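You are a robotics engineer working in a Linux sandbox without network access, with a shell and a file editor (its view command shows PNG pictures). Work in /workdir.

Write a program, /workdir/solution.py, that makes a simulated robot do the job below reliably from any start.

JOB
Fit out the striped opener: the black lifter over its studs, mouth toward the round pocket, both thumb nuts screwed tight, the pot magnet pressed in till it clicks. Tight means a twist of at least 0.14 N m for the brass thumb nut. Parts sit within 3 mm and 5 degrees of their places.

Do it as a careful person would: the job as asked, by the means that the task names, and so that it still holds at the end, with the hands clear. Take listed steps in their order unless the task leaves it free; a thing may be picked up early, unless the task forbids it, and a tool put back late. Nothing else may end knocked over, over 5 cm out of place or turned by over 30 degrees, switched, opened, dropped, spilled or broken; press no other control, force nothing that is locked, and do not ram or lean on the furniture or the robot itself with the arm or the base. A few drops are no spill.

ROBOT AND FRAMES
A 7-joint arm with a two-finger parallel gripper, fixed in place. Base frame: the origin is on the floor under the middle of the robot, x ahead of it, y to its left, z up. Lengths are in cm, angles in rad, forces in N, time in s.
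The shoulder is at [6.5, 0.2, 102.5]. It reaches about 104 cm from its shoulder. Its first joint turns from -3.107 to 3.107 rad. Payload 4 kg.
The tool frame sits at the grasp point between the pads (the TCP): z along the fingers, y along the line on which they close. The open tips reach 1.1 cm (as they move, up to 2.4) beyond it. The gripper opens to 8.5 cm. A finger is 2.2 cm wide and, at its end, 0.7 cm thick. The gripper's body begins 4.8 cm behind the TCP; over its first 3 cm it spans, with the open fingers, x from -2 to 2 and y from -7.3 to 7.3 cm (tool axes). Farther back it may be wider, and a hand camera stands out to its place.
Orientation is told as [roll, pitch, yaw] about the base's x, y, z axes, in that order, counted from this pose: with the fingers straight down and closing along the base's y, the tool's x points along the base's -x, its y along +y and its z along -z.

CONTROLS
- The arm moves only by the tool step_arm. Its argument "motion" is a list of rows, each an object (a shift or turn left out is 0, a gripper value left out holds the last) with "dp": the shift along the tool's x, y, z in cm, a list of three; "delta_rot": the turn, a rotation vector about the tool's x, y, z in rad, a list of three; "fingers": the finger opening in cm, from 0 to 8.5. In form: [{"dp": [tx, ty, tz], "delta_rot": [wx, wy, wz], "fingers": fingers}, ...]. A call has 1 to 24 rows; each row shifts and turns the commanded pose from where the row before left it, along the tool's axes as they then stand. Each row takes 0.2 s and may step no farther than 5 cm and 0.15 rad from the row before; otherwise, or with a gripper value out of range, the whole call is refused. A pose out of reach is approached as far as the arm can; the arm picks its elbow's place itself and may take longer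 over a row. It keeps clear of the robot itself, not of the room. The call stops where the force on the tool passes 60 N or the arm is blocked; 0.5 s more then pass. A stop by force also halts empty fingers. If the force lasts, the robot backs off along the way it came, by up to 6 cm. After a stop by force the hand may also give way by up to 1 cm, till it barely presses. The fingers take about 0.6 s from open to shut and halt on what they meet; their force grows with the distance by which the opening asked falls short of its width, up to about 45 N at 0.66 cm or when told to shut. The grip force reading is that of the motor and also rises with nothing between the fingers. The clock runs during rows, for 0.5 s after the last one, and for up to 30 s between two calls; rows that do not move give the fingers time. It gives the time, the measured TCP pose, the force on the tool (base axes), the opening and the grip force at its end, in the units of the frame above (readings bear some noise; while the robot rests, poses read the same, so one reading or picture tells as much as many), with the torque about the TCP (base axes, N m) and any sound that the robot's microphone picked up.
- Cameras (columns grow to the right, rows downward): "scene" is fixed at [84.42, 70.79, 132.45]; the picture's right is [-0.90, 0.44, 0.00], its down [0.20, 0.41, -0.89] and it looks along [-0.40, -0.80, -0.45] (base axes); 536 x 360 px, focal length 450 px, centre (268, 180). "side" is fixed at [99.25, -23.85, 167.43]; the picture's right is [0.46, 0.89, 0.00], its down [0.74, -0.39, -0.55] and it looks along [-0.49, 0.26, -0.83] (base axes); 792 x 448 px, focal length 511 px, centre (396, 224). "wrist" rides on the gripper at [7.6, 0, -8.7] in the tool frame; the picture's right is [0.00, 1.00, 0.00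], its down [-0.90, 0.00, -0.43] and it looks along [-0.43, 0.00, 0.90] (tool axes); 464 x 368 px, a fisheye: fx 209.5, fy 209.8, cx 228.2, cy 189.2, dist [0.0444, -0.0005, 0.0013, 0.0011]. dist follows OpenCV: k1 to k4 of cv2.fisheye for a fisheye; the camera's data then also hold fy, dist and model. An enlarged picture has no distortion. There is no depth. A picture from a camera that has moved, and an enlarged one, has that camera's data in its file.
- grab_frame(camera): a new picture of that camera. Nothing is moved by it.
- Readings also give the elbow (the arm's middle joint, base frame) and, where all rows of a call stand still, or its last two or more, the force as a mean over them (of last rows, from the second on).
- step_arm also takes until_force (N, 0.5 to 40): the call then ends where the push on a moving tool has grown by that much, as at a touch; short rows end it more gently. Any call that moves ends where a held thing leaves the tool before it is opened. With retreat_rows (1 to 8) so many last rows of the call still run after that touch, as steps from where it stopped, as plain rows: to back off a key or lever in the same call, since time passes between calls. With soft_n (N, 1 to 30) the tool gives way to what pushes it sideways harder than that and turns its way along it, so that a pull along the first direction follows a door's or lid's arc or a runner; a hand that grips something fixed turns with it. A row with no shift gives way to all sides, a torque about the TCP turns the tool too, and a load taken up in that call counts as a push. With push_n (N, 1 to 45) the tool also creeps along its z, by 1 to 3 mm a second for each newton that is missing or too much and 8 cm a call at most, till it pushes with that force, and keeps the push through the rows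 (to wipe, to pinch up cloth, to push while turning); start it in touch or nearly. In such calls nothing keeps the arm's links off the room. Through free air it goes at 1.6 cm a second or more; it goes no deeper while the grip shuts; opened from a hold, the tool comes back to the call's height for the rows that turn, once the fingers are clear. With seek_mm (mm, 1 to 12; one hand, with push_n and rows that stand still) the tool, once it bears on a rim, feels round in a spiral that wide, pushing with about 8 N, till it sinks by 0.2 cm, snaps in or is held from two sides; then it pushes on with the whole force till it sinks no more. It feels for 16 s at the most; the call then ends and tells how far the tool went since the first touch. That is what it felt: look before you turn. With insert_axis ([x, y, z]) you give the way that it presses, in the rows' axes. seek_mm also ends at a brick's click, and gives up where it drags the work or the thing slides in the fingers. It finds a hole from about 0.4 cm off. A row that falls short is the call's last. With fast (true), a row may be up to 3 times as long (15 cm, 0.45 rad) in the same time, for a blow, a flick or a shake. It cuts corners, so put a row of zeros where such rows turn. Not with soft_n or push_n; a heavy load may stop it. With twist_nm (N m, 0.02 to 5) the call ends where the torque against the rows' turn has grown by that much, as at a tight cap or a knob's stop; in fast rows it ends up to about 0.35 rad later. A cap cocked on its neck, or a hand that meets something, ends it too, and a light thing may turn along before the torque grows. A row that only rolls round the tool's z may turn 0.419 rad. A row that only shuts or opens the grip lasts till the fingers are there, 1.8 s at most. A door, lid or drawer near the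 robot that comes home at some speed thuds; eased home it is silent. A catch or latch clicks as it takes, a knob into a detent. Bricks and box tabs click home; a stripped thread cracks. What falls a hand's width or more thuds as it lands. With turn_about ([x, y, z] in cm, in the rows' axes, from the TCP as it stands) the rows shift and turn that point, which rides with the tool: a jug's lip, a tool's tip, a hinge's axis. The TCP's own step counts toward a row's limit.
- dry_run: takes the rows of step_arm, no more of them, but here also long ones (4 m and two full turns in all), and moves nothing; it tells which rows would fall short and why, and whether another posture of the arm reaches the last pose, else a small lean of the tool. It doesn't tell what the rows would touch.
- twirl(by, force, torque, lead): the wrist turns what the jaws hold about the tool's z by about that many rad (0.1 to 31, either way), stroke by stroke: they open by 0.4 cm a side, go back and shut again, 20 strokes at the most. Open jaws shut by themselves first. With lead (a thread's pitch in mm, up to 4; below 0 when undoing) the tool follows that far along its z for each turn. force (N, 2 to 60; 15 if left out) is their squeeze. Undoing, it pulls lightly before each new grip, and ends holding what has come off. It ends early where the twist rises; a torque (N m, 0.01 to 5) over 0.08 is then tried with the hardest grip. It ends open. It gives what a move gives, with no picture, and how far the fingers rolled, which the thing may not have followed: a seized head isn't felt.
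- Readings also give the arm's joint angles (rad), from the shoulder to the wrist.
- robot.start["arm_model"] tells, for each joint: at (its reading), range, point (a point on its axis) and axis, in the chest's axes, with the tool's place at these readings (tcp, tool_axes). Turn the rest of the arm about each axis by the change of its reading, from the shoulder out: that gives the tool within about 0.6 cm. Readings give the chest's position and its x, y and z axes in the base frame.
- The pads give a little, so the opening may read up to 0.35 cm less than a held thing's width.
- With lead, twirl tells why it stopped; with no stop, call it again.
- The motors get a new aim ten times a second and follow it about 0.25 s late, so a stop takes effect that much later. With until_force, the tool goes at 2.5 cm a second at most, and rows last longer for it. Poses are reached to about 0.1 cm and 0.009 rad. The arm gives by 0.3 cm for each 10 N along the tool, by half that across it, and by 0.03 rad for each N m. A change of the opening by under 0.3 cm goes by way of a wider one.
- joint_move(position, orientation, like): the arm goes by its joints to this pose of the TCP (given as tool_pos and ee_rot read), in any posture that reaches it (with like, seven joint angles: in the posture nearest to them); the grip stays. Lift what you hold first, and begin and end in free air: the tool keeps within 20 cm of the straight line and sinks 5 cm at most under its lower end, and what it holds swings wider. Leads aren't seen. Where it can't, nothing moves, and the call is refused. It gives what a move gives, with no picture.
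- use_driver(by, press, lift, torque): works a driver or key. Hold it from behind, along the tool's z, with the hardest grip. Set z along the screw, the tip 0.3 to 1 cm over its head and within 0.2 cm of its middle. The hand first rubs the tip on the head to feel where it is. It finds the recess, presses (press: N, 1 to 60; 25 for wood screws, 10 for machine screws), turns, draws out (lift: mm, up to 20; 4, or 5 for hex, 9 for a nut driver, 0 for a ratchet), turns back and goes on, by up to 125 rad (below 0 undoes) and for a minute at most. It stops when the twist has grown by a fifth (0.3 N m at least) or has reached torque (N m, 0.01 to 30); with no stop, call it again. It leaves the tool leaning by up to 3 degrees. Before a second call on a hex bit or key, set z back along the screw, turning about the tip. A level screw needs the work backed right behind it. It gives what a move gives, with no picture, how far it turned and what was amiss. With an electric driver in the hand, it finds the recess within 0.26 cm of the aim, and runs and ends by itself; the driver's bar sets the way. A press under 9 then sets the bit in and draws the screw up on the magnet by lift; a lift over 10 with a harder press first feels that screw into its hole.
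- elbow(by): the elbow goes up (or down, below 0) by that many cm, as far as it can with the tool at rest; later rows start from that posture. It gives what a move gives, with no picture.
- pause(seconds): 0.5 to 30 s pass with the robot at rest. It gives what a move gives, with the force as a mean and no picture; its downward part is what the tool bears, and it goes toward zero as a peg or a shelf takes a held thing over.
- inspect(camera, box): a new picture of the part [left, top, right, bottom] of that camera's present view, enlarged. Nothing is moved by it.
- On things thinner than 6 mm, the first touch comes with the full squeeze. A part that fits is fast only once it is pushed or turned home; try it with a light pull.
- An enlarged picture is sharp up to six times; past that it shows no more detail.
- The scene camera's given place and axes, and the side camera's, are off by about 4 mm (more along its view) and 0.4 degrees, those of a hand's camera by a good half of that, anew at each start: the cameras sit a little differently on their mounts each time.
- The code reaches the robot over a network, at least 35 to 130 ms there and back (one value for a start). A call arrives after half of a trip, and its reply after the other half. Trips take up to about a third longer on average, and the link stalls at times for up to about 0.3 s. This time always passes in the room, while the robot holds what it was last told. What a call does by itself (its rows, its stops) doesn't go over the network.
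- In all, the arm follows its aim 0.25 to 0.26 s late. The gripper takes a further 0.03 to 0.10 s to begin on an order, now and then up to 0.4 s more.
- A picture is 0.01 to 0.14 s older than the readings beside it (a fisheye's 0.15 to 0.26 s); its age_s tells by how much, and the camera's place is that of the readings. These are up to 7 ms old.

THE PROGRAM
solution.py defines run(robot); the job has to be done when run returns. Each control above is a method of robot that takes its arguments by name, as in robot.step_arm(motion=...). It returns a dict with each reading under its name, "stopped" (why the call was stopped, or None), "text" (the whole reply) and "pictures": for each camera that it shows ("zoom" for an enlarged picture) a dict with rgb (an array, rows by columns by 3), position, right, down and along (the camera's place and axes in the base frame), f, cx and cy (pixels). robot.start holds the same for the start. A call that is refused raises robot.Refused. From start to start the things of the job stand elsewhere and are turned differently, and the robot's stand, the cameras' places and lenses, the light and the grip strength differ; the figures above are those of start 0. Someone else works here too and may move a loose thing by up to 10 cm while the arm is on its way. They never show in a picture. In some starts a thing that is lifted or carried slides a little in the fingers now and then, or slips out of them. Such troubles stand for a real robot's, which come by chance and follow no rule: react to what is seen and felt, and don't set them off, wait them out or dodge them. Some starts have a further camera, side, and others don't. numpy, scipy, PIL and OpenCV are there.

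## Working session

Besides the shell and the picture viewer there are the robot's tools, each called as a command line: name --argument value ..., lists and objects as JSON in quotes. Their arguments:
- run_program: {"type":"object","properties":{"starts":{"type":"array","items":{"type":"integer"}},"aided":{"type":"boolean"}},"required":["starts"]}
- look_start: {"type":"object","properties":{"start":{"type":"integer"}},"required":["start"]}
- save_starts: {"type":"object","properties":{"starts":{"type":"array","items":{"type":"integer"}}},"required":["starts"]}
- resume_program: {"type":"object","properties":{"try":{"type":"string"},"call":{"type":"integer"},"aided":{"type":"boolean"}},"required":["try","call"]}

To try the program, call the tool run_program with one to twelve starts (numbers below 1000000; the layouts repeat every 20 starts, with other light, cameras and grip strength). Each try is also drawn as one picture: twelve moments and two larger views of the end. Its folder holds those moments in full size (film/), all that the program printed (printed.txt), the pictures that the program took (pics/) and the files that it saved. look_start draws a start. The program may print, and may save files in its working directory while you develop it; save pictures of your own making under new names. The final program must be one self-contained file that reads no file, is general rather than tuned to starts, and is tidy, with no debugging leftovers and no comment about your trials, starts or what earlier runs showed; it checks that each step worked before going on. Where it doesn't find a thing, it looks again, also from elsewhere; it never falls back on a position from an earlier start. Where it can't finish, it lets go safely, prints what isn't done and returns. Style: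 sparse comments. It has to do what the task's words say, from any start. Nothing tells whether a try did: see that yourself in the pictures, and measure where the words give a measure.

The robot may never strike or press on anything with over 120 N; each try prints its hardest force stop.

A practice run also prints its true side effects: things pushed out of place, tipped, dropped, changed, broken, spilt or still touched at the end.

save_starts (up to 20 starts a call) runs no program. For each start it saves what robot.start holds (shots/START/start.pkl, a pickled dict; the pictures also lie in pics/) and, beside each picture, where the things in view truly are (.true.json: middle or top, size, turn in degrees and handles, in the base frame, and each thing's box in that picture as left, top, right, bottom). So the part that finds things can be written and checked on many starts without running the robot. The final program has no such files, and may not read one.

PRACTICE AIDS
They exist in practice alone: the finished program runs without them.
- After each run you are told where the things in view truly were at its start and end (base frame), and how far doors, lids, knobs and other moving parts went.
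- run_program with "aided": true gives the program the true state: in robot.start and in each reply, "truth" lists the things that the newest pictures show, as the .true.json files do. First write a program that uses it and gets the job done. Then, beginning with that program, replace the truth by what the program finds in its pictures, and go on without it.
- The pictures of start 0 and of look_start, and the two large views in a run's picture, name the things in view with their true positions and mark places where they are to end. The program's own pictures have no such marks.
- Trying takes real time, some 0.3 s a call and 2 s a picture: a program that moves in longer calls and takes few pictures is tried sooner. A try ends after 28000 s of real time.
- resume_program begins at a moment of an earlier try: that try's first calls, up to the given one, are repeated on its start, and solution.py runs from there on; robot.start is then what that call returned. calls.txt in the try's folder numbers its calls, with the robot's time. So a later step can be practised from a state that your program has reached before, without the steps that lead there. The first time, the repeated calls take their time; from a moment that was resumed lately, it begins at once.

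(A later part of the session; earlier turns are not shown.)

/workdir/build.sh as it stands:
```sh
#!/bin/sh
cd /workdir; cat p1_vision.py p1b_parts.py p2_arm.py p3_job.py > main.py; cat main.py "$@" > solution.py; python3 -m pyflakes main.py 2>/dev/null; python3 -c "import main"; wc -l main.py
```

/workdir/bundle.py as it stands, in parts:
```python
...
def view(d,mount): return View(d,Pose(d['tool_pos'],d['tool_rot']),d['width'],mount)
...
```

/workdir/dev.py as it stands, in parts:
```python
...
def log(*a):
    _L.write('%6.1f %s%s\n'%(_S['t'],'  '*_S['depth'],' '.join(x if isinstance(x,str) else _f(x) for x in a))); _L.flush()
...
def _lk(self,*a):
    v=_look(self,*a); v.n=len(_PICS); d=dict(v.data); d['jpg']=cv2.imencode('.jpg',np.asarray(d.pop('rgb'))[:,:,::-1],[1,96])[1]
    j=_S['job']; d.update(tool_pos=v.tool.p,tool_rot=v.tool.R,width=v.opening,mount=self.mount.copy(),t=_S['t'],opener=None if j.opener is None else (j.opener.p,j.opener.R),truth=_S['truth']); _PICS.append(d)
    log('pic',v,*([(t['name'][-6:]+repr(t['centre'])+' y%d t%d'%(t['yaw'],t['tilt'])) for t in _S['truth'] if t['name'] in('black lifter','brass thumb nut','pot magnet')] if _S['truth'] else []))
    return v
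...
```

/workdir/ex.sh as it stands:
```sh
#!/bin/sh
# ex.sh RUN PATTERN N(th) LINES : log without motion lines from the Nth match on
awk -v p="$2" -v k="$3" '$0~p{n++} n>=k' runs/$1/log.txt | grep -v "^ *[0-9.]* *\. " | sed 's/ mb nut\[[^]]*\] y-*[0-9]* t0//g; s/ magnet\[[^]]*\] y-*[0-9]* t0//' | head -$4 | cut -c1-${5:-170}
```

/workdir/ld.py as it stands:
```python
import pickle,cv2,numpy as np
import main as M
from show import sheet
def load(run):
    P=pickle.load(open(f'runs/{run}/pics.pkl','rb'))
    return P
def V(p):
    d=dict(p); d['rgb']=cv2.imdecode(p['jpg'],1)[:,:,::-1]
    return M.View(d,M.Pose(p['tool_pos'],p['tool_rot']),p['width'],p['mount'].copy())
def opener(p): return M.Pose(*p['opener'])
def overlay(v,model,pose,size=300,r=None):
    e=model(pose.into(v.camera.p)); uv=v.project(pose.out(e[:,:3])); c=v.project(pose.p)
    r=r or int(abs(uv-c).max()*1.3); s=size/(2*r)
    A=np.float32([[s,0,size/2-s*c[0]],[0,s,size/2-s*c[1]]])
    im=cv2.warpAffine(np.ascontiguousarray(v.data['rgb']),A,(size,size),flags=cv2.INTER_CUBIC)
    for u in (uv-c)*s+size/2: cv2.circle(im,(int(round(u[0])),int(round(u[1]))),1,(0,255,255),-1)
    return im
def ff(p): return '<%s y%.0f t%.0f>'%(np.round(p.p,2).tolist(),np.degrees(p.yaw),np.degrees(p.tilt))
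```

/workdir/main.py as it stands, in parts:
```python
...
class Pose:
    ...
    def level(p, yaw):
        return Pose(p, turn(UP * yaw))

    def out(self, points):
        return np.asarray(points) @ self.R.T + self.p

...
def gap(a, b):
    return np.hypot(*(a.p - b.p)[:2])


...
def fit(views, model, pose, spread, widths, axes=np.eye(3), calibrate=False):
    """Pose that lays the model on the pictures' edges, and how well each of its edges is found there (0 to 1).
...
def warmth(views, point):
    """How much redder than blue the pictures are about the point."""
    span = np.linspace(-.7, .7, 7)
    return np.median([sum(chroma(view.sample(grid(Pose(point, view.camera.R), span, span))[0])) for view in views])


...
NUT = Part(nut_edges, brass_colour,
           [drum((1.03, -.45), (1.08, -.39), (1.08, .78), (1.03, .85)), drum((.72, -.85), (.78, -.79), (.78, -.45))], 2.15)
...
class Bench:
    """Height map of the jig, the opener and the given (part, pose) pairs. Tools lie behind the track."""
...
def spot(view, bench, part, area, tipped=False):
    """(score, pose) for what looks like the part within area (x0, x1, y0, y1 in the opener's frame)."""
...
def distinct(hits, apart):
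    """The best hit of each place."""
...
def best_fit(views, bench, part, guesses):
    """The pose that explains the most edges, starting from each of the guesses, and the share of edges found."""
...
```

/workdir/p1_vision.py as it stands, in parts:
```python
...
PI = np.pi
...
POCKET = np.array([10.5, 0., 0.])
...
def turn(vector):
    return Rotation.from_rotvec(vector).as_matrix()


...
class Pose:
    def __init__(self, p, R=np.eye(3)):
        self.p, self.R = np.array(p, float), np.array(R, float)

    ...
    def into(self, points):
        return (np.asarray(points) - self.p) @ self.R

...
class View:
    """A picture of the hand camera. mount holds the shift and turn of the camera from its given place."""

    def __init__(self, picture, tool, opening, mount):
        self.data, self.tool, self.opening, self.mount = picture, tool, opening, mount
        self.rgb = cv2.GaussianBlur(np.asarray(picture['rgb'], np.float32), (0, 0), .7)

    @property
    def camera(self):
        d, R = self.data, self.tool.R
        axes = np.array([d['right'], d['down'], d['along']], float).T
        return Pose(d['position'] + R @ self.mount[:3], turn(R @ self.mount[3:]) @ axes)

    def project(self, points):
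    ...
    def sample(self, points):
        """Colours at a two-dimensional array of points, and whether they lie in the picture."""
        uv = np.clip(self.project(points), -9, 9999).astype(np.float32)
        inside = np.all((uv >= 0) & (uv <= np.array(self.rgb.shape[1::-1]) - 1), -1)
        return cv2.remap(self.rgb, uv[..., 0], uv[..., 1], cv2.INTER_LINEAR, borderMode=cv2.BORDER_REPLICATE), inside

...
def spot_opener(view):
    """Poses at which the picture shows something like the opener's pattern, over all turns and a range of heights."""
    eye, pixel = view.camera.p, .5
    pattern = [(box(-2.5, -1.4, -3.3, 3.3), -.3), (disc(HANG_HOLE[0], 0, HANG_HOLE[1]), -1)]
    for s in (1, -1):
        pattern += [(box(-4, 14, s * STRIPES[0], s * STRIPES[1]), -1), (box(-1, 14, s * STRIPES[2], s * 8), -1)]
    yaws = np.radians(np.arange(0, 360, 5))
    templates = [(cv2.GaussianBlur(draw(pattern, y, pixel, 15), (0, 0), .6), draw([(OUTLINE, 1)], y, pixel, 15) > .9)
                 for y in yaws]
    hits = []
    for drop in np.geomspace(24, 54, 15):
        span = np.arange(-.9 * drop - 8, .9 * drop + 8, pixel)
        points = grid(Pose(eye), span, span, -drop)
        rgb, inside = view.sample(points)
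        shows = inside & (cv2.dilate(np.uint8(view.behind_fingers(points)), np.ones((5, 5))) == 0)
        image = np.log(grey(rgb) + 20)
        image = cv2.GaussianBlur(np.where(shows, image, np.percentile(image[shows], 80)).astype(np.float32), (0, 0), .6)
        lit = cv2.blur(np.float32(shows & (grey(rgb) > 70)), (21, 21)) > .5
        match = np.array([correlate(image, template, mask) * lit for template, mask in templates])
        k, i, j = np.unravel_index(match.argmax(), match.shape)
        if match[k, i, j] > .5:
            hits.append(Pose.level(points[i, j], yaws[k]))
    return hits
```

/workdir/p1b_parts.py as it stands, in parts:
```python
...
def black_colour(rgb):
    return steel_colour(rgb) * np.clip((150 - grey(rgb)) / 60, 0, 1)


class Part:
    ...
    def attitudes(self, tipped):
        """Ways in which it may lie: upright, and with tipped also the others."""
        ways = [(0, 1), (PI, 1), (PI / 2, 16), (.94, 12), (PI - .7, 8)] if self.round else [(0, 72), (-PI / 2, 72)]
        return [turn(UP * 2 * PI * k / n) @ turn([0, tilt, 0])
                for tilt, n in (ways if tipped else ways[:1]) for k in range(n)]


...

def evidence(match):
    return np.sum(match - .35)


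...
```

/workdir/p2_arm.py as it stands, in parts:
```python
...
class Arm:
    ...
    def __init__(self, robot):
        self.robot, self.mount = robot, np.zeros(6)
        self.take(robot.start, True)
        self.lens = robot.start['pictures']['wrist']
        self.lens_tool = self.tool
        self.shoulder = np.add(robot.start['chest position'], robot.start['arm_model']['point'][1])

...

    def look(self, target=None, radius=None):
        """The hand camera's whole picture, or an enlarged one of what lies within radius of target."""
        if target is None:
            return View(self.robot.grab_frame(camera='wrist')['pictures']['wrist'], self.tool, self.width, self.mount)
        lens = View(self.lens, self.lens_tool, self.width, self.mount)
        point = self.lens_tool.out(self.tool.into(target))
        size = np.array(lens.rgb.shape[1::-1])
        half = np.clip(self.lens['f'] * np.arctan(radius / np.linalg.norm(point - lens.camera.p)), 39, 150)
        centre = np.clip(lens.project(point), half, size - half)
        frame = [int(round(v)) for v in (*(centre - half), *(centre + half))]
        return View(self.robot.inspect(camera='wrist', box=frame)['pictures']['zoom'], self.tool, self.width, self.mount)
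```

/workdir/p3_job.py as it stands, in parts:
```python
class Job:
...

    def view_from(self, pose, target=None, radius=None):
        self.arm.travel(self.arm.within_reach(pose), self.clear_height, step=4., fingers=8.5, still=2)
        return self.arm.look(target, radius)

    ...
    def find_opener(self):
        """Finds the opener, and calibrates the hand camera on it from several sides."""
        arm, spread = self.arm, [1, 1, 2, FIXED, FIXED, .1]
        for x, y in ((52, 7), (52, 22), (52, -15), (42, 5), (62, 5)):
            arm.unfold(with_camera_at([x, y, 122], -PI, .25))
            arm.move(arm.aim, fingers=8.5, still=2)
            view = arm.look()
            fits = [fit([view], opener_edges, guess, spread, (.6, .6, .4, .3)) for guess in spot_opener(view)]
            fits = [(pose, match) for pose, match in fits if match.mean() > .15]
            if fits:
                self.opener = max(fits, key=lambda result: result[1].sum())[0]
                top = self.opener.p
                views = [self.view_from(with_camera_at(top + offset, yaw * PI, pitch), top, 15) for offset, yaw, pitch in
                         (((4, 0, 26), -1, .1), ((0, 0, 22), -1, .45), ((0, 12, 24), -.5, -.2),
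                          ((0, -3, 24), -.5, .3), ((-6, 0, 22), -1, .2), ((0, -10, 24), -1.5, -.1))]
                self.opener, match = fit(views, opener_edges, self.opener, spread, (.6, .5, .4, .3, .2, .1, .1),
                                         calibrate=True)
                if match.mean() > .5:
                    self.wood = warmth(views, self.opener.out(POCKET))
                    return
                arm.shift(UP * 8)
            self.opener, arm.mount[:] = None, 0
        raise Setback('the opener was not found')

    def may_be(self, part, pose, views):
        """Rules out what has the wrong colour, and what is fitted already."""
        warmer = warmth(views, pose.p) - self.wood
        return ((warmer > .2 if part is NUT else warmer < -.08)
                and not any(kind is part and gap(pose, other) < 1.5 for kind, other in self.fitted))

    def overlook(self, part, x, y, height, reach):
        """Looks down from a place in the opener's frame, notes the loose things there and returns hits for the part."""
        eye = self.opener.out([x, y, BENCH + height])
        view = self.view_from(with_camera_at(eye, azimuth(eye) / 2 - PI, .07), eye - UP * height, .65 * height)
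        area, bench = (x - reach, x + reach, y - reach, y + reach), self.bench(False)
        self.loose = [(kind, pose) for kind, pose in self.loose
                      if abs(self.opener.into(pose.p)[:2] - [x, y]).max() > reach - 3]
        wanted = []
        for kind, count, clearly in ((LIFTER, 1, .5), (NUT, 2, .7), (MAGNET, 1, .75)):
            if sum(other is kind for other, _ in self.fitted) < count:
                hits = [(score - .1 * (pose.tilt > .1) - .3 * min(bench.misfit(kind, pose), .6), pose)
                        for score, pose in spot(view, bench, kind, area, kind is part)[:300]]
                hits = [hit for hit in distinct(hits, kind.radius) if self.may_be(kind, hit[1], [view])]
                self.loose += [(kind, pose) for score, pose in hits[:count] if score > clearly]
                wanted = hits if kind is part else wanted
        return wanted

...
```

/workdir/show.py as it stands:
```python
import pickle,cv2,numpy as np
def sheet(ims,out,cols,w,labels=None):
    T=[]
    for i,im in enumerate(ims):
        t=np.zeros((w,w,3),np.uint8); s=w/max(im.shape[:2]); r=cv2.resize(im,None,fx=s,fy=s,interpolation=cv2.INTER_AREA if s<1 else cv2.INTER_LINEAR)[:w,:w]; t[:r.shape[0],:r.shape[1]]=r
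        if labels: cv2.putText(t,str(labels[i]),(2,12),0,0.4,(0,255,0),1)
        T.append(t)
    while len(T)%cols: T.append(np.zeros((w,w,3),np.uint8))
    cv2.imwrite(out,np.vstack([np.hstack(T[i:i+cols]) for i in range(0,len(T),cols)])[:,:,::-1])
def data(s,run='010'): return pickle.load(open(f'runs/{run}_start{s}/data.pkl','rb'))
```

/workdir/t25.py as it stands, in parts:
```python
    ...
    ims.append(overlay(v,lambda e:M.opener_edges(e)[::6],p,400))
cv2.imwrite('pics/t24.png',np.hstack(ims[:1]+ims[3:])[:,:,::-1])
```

```bash
cd /workdir && f(){ grep -v "> locate\|< locate\|> measure"; }; echo 67; ./ex.sh 024_start67 FORCED 2 14 200 | f; echo 66;  ./ex.sh 024_start66 FORCED 2 12 200 | f; echo 256; ./ex.sh 024_start256 "< set_down" 1 14 200 | f
```

```text
67
66
 153.3     FORCED DROP lifter 11
 162.3 > fit_lifter  [58.46, -5.19, 93.11]
 163.6       pic V25 lifter[59.2, -9.0, 86.1] y-5 t19
 163.6     < overlook [[0.699, <[58.55, -7.19, 87.28] y-10.2 t0.0>]]
 163.6       pic V26 lifter[59.2, -9.0, 86.1] y-5 t19
 172.2       pic V27 lifter[59.2, -9.0, 86.1] y-5 t19
 172.2       < best_fit [<[58.58, -7.14, 87.43] y175.6 t11.2>, 0.196]
 177.1       pic V28 lifter[59.2, -9.0, 86.1] y-5 t19
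 182.6       pic V29 lifter[59.2, -9.0, 86.1] y-5 t19
 182.6       < best_fit [<[58.63, -6.96, 87.25] y173.6 t3.6>, 0.142]
256
 135.3 < set_down [57.89, -18.64, 86.37]
 143.4 > fit_lifter  [57.89, -18.64, 86.37]
 144.7       pic V17 lifter[57.8, -15.8, 84.1] y-83 t180
 144.7     < overlook [[0.673, <[62.89, -22.04, 84.61] y-67.2 t90.0>], [0.532, <[62.08, -14.84, 84.61] y-67.2 t90.0>], [0.367, <[63.5, -29.64, 84.16] y5.1 t0.0>], [0.305, <[62.07, -7.04, 84.61] y-67.2
 149.3       pic V18 lifter[57.8, -15.8, 84.1] y-83 t180
 149.3     < overlook [[0.605, <[63.49, -22.24, 84.61] y-67.2 t90.0>], [0.500, <[62.28, -14.84, 84.61] y-67.2 t90.0>], [0.334, <[63.7, -29.84, 84.16] y0.1 t0.0>]]
 149.3       pic V19 lifter[57.8, -15.8, 84.1] y-83 t180
 154.8       pic V20 lifter[57.8, -15.8, 84.1] y-83 t180
 154.8       < best_fit [<[63.68, -22.51, 84.38] y-162.8 t103.5>, 0.405]
 159.5       pic V21 lifter[57.8, -15.8, 84.1] y-83 t180
 164.9       pic V22 lifter[57.8, -15.8, 84.1] y-83 t180
 164.9       < best_fit [<[63.7, -21.97, 83.58] y1.0 t84.1>, 0.395]
```

```bash
cd /workdir && cat > t26.py <<'E'
from ld import *
P=load('024_start54'); print(len(P))
ids=[1,2,7,8,10,11,13,14,16,17,19,20,22,23,25,26]
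ims=[cv2.resize(np.ascontiguousarray(V(P[i]).data['rgb']),(280,280),interpolation=cv2.INTER_AREA) for i in ids]
for i,im in zip(ids,ims): cv2.putText(im,str(i),(2,14),0,.5,(0,0,255),1)
cv2.imwrite('pics/t24.png',np.vstack([np.hstack(ims[k:k+4]) for k in range(0,16,4)])[:,:,::-1])
E
python3 t26.py
```

```text
28
```

View /workdir/pics/t24.png

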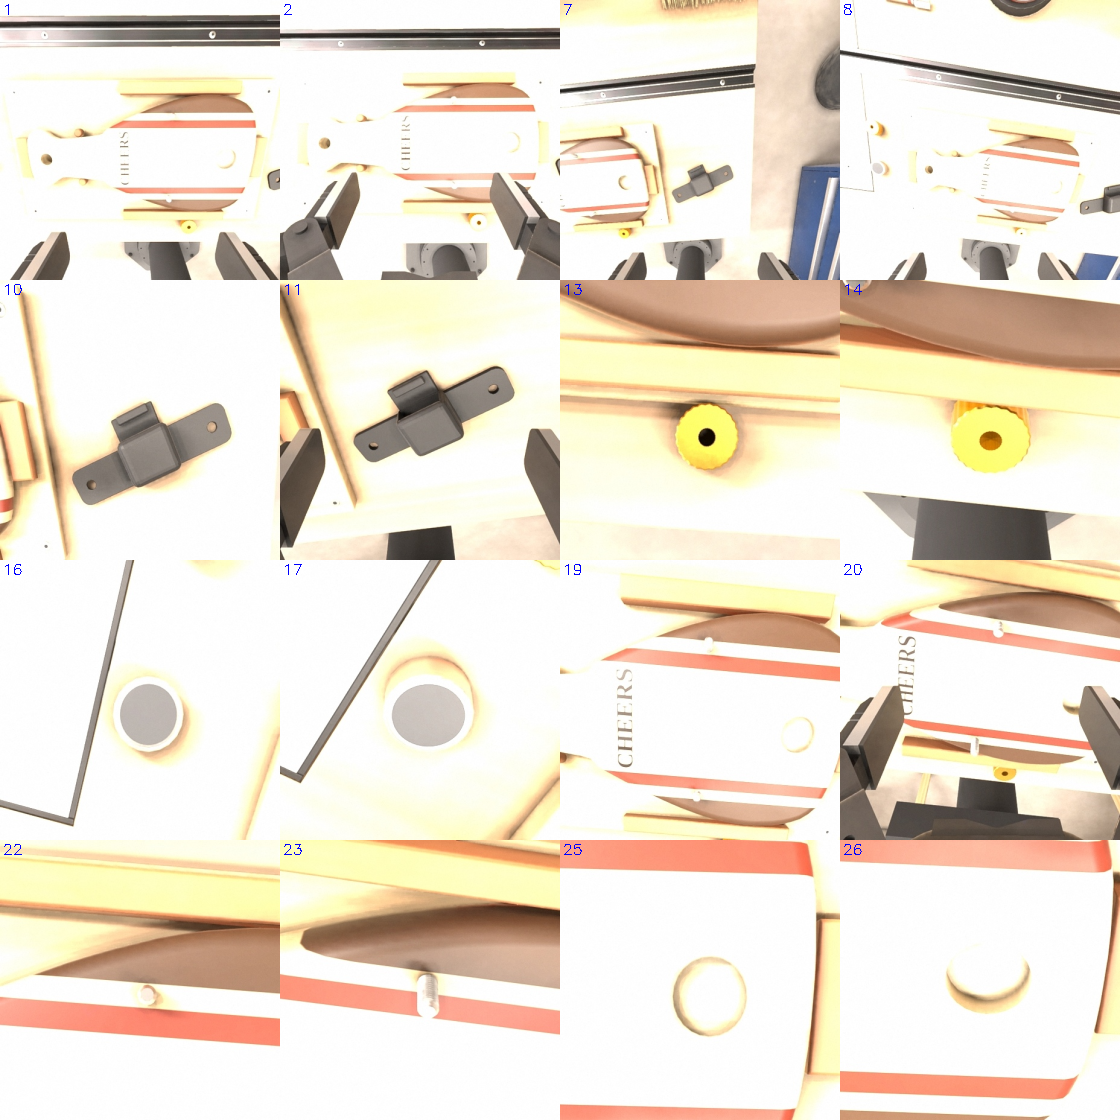

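```bash
cd /workdir && cat > t27.py <<'E'
from ld import *
P=load('024_start54')
for gamma in (1,2,3):
    mount=np.zeros(6)
    def W(i):
        v=V(P[i]); v.rgb=np.float32(255*(v.rgb/255)**gamma); v.mount=mount; return v
    vs=[W(i) for i in range(1,7)]
    op,m=M.fit(vs,M.opener_edges,M.Pose.level([59.3,13.2,86.5],-M.PI/2),[1,1,2,1e-4,1e-4,.1],(.6,.5,.4,.3,.2,.1,.1),calibrate=True)
    wood=M.warmth(vs,op.out(M.POCKET)); print('gamma',gamma,ff(op),'%.2f'%m.mean(),np.round(mount,3),'wood %.2f'%wood); b=M.Bench(op)
    for part,i,area in ((M.LIFTER,7,(24,2)),(M.NUT,8,(-3,2)),(M.MAGNET,8,(-3,2)),(M.MAGNET,9,(-30,2))):
        x,y=area; v=W(i); h=M.distinct([(s-.1*(p.tilt>.1),p) for s,p in M.spot(v,b,part,(x-19,x+19,y-19,y+19),True)[:300]],part.radius)
        print('  ',i,[('%.2f'%s,ff(p),'w%.2f'%M.warmth([v],p.p)) for s,p in h[:3]])
    for part,i,c,yaw in ((M.LIFTER,10,[57.7,-10.4,84.1],.35),(M.NUT,13,[49.4,6.5,83.85],0),(M.MAGNET,16,[58.5,34.9,83.6],0),(M.MAGNET,25,[59.5,3,85.9],0)):
        vs=[W(i+k) for k in range(3)]; p,s=M.best_fit(vs,b,part,[M.Pose.level(c,yaw)]); print('  fit',i,ff(p),'%.2f'%s,'w%.2f'%M.warmth(vs,p.p))
    for i in (20,23,26):
        p,m=M.fit([W(i)],M.site_edges,op,[.1,.1,1e-4,1e-4,1e-4,.002],(.2,.12,.08)); print('  site',ff(p),'%.2f'%m.mean(),end='')
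    print()
E
python3 t27.py
```

```text
gamma 1 <[59.57, 13.54, 86.18] y-90 t0> 0.37 [-0.062 -0.298  0.226  0.     0.003 -0.002] wood 0.00
   7 [('0.39', '<[57.99, -10.46, 84.18] y20 t0>', 'w0.11'), ('0.34', '<[73.39, -12.45, 84.63] y90 t90>', 'w0.13')]
   8 [('0.34', '<[64.66, 33.54, 83.93] y90 t180>', 'w0.59'), ('0.15', '<[50.08, 7.13, 84.4] y45 t140>', 'w0.23')]
   8 [('0.57', '<[56.98, -1.96, 87.41] y-90 t90>', 'w0.14'), ('0.41', '<[64.76, 34.14, 83.68] y-90 t0>', 'w0.62'), ('0.40', '<[45.77, 9.43, 84.31] y-90 t90>', 'w0.08')]
   9 [('0.37', '<[46.16, 34.73, 84.31] y-90 t90>', 'w0.09'), ('0.34', '<[45.56, 28.13, 84.31] y-90 t90>', 'w0.09'), ('0.32', '<[72.36, 25.05, 84.31] y-90 t90>', 'w0.12')]
  fit 10 <[57.83, -10.47, 84.05] y20 t0> 0.73 w0.11
  fit 13 <[49.47, 6.47, 83.82] y9 t1> 0.82 w0.71
  fit 16 <[58.51, 34.88, 83.53] y-6 t2> 0.66 w0.07
  fit 25 <[59.56, 2.98, 85.46] y1 t176> 0.30 w0.00
  site <[59.63, 13.56, 86.18] y-90 t0> 0.57  site <[59.65, 13.55, 86.18] y-90 t0> 0.76  site <[59.69, 13.51, 86.18] y-90 t0> 0.50
gamma 2 <[59.57, 13.54, 86.17] y-90 t0> 0.52 [-0.046 -0.267  0.219  0.001  0.002 -0.002] wood 0.01
   7 [('0.80', '<[57.99, -10.46, 84.17] y20 t0>', 'w0.20'), ('0.36', '<[73.39, -12.45, 84.62] y82 t90>', 'w0.17'), ('0.30', '<[45.98, -7.47, 84.62] y82 t90>', 'w0.16')]
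   8 [('0.56', '<[64.45, 33.14, 83.92] y-90 t0>', 'w0.72'), ('0.42', '<[50.37, 7.63, 83.92] y-90 t0>', 'w0.40'), ('0.40', '<[51.57, 8.53, 87.02] y-90 t0>', 'w0.34')]
   8 [('0.61', '<[58.65, 34.84, 83.67] y-90 t0>', 'w0.11'), ('0.50', '<[56.98, -2.07, 87.4] y-98 t90>', 'w0.27'), ('0.50', '<[45.77, 9.43, 84.3] y-98 t90>', 'w0.17')]
   9 [('0.48', '<[58.55, 34.94, 83.67] y-90 t0>', 'w0.12'), ('0.47', '<[45.56, 28.13, 84.3] y-98 t90>', 'w0.16'), ('0.47', '<[46.15, 34.63, 84.3] y-98 t90>', 'w0.15')]
  fit 10 <[57.82, -10.48, 84.06] y20 t1> 0.74 w0.20
  fit 13 <[49.46, 6.46, 83.83] y0 t1> 0.83 w1.33
  fit 16 <[58.52, 34.88, 83.54] y1 t2> 0.77 w0.13
  fit 25 <[59.56, 2.98, 85.46] y4 t175> 0.37 w0.00
  site <[59.62, 13.54, 86.17] y-90 t0> 0.70  site <[59.64, 13.53, 86.17] y-90 t0> 0.82  site <[59.67, 13.48, 86.17] y-90 t0> 0.58
gamma 3 <[59.56, 13.52, 86.15] y-90 t0> 0.60 [-0.018 -0.234  0.228  0.003  0.001 -0.002] wood 0.01
   7 [('0.77', '<[57.98, -10.48, 84.15] y20 t0>', 'w0.29'), ('0.40', '<[73.39, -12.47, 84.6] y75 t90>', 'w0.16'), ('0.33', '<[45.98, -7.49, 84.6] y75 t90>', 'w0.20')]
   8 [('0.64', '<[64.45, 33.43, 84.13] y-105 t90>', 'w1.31'), ('0.56', '<[50.37, 7.72, 83.9] y-90 t0>', 'w0.65'), ('0.54', '<[51.47, 8.72, 87.0] y-90 t0>', 'w0.53')]
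   8 [('0.69', '<[58.55, 34.82, 83.65] y-90 t0>', 'w0.17'), ('0.48', '<[64.85, 34.43, 84.28] y-105 t90>', 'w0.50'), ('0.47', '<[45.77, 9.41, 84.28] y-105 t90>', 'w0.24')]
   9 [('0.57', '<[58.55, 34.92, 83.65] y-90 t0>', 'w0.17'), ('0.47', '<[45.55, 28.11, 84.28] y-105 t90>', 'w0.23'), ('0.46', '<[46.05, 34.61, 84.28] y-105 t90>', 'w0.18')]
  fit 10 <[57.82, -10.48, 84.06] y20 t1> 0.69 w0.27
  fit 13 <[49.46, 6.45, 83.83] y-5 t1> 0.80 w1.87
  fit 16 <[58.52, 34.88, 83.54] y3 t2> 0.79 w0.19
  fit 25 <[59.56, 2.99, 85.45] y6 t175> 0.39 w0.00
  site <[59.61, 13.51, 86.15] y-90 t0> 0.78  site <[59.63, 13.51, 86.15] y-90 t0> 0.83  site <[59.63, 13.45, 86.15] y-90 t0> 0.64
```

```bash
cd /workdir && python3 - <<'E'
s=open('p1_vision.py').read()
s=s.replace('''    def __init__(self, picture, tool, opening, mount):
        self.data, self.tool, self.opening, self.mount = picture, tool, opening, mount
        self.rgb = cv2.GaussianBlur(np.asarray(picture['rgb'], np.float32), (0, 0), .7)
''','''    def __init__(self, picture, tool, opening, mount, gamma=1.):
        self.data, self.tool, self.opening, self.mount = picture, tool, opening, mount
        self.rgb = cv2.GaussianBlur(np.float32(255 * (np.asarray(picture['rgb']) / 255) ** gamma), (0, 0), .7)
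''')
s=s.replace("span = np.arange(-.9 * drop - 8, .9 * drop + 8, pixel)","span = np.arange(-.9 * drop, .9 * drop, pixel)")
open('p1_vision.py','w').write(s)

s=open('p2_arm.py').read()
s=s.replace('''        self.lens = robot.start['pictures']['wrist']
        self.lens_tool = self.tool
''','''        picture = robot.start['pictures']['wrist']
        self.lens = View(picture, self.tool, self.width, self.mount)
        washed_out = np.mean(np.min(picture['rgb'], 2) > 250)
        self.gamma = np.interp(washed_out, [.15, .45], [1, 2.6])
''')
old=s[s.index("    def look(self"):]
new='''    def look(self, target, radius):
        """An enlarged picture of what lies within radius of target."""
        lens = self.lens
        point, size = lens.tool.out(self.tool.into(target)), np.array(lens.rgb.shape[1::-1])
        half = np.clip(lens.data['f'] * np.arctan(radius / np.linalg.norm(point - lens.camera.p)), 39, 150)
        centre = np.clip(lens.project(point), half, size - half)
        frame = [int(round(v)) for v in (*(centre - half), *(centre + half))]
        picture = self.robot.inspect(camera='wrist', box=frame)['pictures']['zoom']
        return View(picture, self.tool, self.width, self.mount, self.gamma)
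'''
s=s.replace(old,new)
open('p2_arm.py','w').write(s)

s=open('p1b_parts.py').read()
s=s.replace("else [(0, 72), (-PI / 2, 72)]","else [(0, 72), (PI, 72), (-PI / 2, 72)]")
s=s.replace('''def evidence(match):''','''def darkness(views, part, places, rotations):
    """For each place and rotation: how much of the part would lie on black in the pictures."""
    points = .92 * part.corners[::3] @ np.swapaxes(rotations, 1, 2) + places[:, None]
    return np.mean([black_colour(view.sample(points)[0]).mean(1) for view in views], 0)


def dark_poses(views, part, middle):
    """Poses about middle, in any attitude, that fill the black outline in all pictures."""
    rng, n, brood = np.random.default_rng(0), 12000, 30
    rotations = Rotation.from_euler('yxz', rng.uniform(-1, 1, (n, 3)) * [PI, .6, PI]).as_matrix()
    places, best = middle + rng.uniform(-2, 2, (n, 3)), np.arange(n)
    for spread in (0, 1, .8, .6, .4, .3, .2):
        parents = np.resize(best, n)
        rotations = turn(rng.normal(0, .2 * spread, (n, 3))) @ rotations[parents]
        places = places[parents] + rng.normal(0, .6 * spread, (n, 3))
        best = np.argsort(-darkness(views, part, places, rotations))[:n // brood]
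    return [Pose(places[i], rotations[i]) for i in best[:40:4]]


def evidence(match):''')
open('p1b_parts.py','w').write(s)

s=open('p3_job.py').read()
s=s.replace("view = arm.look()\n","view = arm.look([x, y, 86], 32)\n")
s=s.replace("self.wood = warmth(views, self.opener.out(POCKET))","self.wood = max(warmth(views, self.opener.out(POCKET)), .2 * arm.gamma)")
s=s.replace("def view_from(self, pose, target=None, radius=None):","def view_from(self, pose, target, radius):")
open('p3_job.py','w').write(s)

s=open('ld.py').read()
s=s.replace("p['width'],p['mount'].copy())","p['width'],p['mount'].copy(),p.get('gamma',1.))")
open('ld.py','w').write(s)
s=open('dev.py').read()
s=s.replace("mount=self.mount.copy(),","mount=self.mount.copy(),gamma=self.gamma,")
open('dev.py','w').write(s)
E
./build.sh dev.py
cat > t28.py <<'E'
from ld import *
import glob,re,time,sys
# every 4-view lifter measurement: old result against the silhouette search
woods=[]
for d in sorted(glob.glob('runs/024_*'))+sorted(glob.glob('runs/018_*'))+sorted(glob.glob('runs/017_*')):
    P=load(d[5:]); L=open(d+'/log.txt').read()
    if len(P)>30 and P[8]['opener'] is not None: woods.append(round(float(M.warmth([V(P[i]) for i in range(1,7)],opener(P[8]).out(M.POCKET))),2))
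    seen=set()
    for m in re.finditer(r'> measure  lifter <\[([^\]]*)\].*\n *[\d.]+ +pic V(\d+) (?:lifter(\[[^\]]*\]) y(-?\d+) t(\d+))?((?:.*\n){2,6}?).*< measure (.*)',L):
        if not m.group(3): continue
        g=np.array(eval('['+m.group(1)+']')); tr=np.array(eval(m.group(3))); i=int(m.group(2)); far=np.hypot(*(g-tr)[:2])>4
        key=(m.group(3) if not far else str(np.round(g/4)),far)
        if key in seen or (int(m.group(5))<3 and not far and 'None' not in m.group(7) and len(seen)): continue
        seen.add(key); woods.append
        print(d[5:],i,'far' if far else 'near',m.group(1),m.group(3),m.group(4),m.group(5),m.group(7)[:40],sep='|',file=open('cases.txt','a'))
print(sorted(woods))
E
rm -f cases.txt; python3 t28.py; wc -l cases.txt; grep -c far cases.txt; grep near cases.txt | awk -F'|' '$7>3' | cut -c1-130
```

```text
1172 main.py
[0.15, 0.18, 0.21, 0.21, 0.22, 0.24, 0.26, 0.26, 0.26, 0.26, 0.26, 0.27, 0.28, 0.28, 0.28, 0.28, 0.31, 0.31, 0.32, 0.32, 0.34, 0.34, 0.34, 0.34, 0.35, 0.37, 0.38, 0.38, 0.41, 0.45]
26 cases.txt
0
```

```bash
cd /workdir && python3 - <<'E'
s=open('p3_job.py').read()
s=s.replace("self.wood = max(warmth(views, self.opener.out(POCKET)), .2 * arm.gamma)","self.wood = warmth(views, self.opener.out(POCKET))")
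old=s[s.index("        warmer = warmth(views, pose.p)"):s.index("    def overlook(self")]
new='''        tone, neutral = warmth(views, pose.p), max(self.wood - .08, .25 * (self.arm.gamma - 1))
        return ((tone > self.wood + .2 if part is NUT else tone < neutral)
                and not any(kind is part and gap(pose, other) < 1.5 for kind, other in self.fitted))

'''
s=s.replace(old,new)
open('p3_job.py','w').write(s)
s=open('t28.py').read()
s=s.replace("L=open(d+'/log.txt').read()","L=''.join(l for l in open(d+'/log.txt') if not re.match(r' *[\\d.]+ +\\. ',l))").replace("{2,6}?","{3,7}?")
s=s.replace("    if len(P)>30","    if 0 and len(P)>30")
open('t28.py','w').write(s)
E
./build.sh dev.py; rm -f cases.txt; python3 t28.py; wc -l cases.txt; grep -c far cases.txt; grep near cases.txt | awk -F'|' '$7>3' | wc -l
cat > t29.py <<'E'
from ld import *
import time,sys
C=[l.strip().split('|') for l in open('cases.txt')]; cache={}
C=[c for c in C if c[2]=='near' and int(c[6])>3 and not c[0].endswith(('61','56'))]+[c for c in C if c[2]=='near' and int(c[6])<=3][::8]+[c for c in C if c[2]=='far'][::3]
for run,i,kind,g,tr,y,t,old in C:
    if run not in cache: cache={run:load(run)}
    P=cache[run]; i=int(i); vs=[V(P[i+k]) for k in range(4)]; b=M.Bench(opener(P[i])); t0=time.time()
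    ps=M.dark_poses(vs,M.LIFTER,np.array(eval('['+g+']'))); d0=M.darkness(vs,M.LIFTER,ps[0].p[None],ps[0].R[None])[0]
    p,s=M.best_fit(vs,b,M.LIFTER,ps+[q@M.Pose.level([0,0,0],M.PI) for q in ps[:2]]); d=M.darkness(vs,M.LIFTER,p.p[None],p.R[None])[0]
    print(run[4:],i,kind,tr,y,t,'old',old[:4]=='None' and 'None' or 'ok','->',ff(p),'s%.2f d%.2f/%.2f %.0fs'%(s,d0,d,time.time()-t0),flush=True)
E
timeout 560 python3 t29.py
```

```text
1172 main.py
[]
90 cases.txt
25
35
start263 17 near [55.0, -15.7, 84.7] -99 12 old ok -> <[54.99, -14.94, 84.05] y62 t84> s-0.03 d0.88/0.88 3s
start263 25 near [55.0, -14.7, 85.2] -103 24 old ok -> <[55.25, -13.96, 85.63] y-103 t24> s0.75 d0.88/0.88 3s
start66 26 near [59.2, -9.0, 86.1] -5 19 old None -> <[58.13, -8.57, 85.2] y-59 t109> s-0.40 d0.99/0.93 3s
start67 22 near [53.9, -4.3, 86.0] 178 18 old None -> <[54.25, -3.46, 84.92] y-86 t97> s-0.77 d0.94/0.80 3s
start72 16 near [47.4, -11.2, 85.5] -90 90 old ok -> <[47.39, -11.14, 84.64] y176 t90> s0.83 d0.80/0.79 3s
start72 41 near [49.2, -5.2, 84.9] -124 12 old ok -> <[49.29, -4.83, 84.35] y-35 t91> s-0.02 d0.93/0.87 3s
start40 28 near [64.7, -1.5, 88.6] -91 90 old None -> <[64.67, -1.48, 87.72] y-153 t90> s0.66 d0.92/0.90 3s
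start42 16 near [44.3, 12.9, 88.6] -89 90 old None -> <[44.28, 12.98, 87.77] y-94 t89> s0.63 d0.87/0.86 3s
start48 27 near [47.7, -14.8, 85.8] -153 19 old None -> <[48.43, -14.36, 85.97] y-153 t19> s0.57 d0.99/0.99 3s
start50 18 near [56.0, -9.1, 85.1] 160 9 old ok -> <[56.72, -9.31, 84.29] y-66 t105> s-0.35 d0.93/0.86 3s
start51 16 near [57.5, -12.1, 84.6] -69 10 old ok -> <[57.17, -11.26, 83.42] y128 t106> s-0.34 d0.99/0.94 3s
start52 16 near [46.4, -7.7, 84.7] 148 6 old ok -> <[47.28, -7.97, 84.02] y-86 t84> s-0.37 d0.98/0.96 3s
start52 23 near [48.1, -4.0, 85.9] -180 18 old ok -> <[49.0, -4.08, 86.0] y-180 t18> s0.54 d0.99/0.96 3s
start52 29 near [48.1, -4.0, 85.8] -180 18 old ok -> <[48.07, -3.65, 85.41] y107 t99> s-0.65 d0.98/0.76 3s
start52 35 near [48.0, -3.9, 85.9] 179 18 old ok -> <[48.14, -3.76, 85.49] y-47 t108> s0.08 d0.99/0.79 3s
start52 47 near [48.1, -3.8, 85.9] -178 18 old ok -> <[48.94, -3.83, 86.03] y-179 t18> s0.55 d0.98/0.96 4s
start52 53 near [48.0, -3.8, 85.9] -179 18 old ok -> <[48.17, -3.64, 85.48] y-37 t117> s0.09 d0.98/0.83 4s
start52 65 near [48.0, -3.6, 85.9] -179 18 old None -> <[48.9, -3.68, 86.08] y-179 t19> s0.53 d0.98/0.96 4s
start23 28 near [49.1, -16.8, 84.7] -123 9 old ok -> <[49.26, -16.24, 84.25] y-89 t97> s0.03 d0.96/0.93 3s
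start256 11 near [57.6, -19.4, 84.1] -113 0 old ok -> <[58.09, -18.94, 83.95] y99 t105> s-0.26 d0.99/0.90 3s
start72 11 near [45.8, -8.6, 84.1] 142 0 old ok -> <[45.94, -8.68, 82.82] y144 t111> s-0.59 d0.90/0.87 3s
start52 11 near [45.8, -8.6, 84.1] 142 0 old ok -> <[45.89, -8.7, 84.18] y-30 t116> s-0.08 d0.99/0.79 3s
start28 11 near [51.5, -19.7, 84.1] 165 0 old ok -> <[51.14, -19.59, 83.81] y-16 t128> s-0.22 d0.99/0.76 3s
start256 19 far [57.8, -15.8, 84.1] -83 180 old None -> <[63.54, -21.77, 82.64] y-0 t70> s-0.21 d0.98/0.96 3s
start256 47 far [57.8, -15.8, 84.1] -83 180 old None -> <[63.61, -27.37, 83.31] y179 t59> s-1.04 d0.94/0.88 3s
start256 178 far [57.8, -15.8, 84.1] -83 180 old None -> <[63.45, -4.33, 82.65] y29 t75> s-0.53 d0.98/0.95 3s
start56 38 far [58.2, -17.2, 84.1] -87 180 old None -> <[63.65, -8.47, 83.46] y-2 t86> s0.38 d0.91/0.86 3s
start61 59 far [55.1, -23.1, 84.1] 10 180 old None -> <[63.6, -21.58, 82.19] y-1 t68> s-0.25 d0.98/0.95 3s
start61 81 far [55.1, -23.1, 84.1] 10 180 old None -> <[52.0, 26.48, 83.6] y37 t101> s-1.12 d0.56/0.49 3s
start67 32 far [53.9, -4.3, 86.0] 178 18 old None -> <[68.61, -11.38, 82.83] y-0 t73> s0.01 d0.95/0.89 4s
start67 132 far [53.9, -4.3, 86.0] 178 18 old None -> <[68.8, 49.58, 82.65] y-180 t56> s-0.08 d0.94/0.87 3s
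start42 116 far [44.3, 12.9, 88.6] -89 90 old None -> <[58.54, -12.58, 82.74] y-0 t111> s-0.18 d0.97/0.95 3s
```

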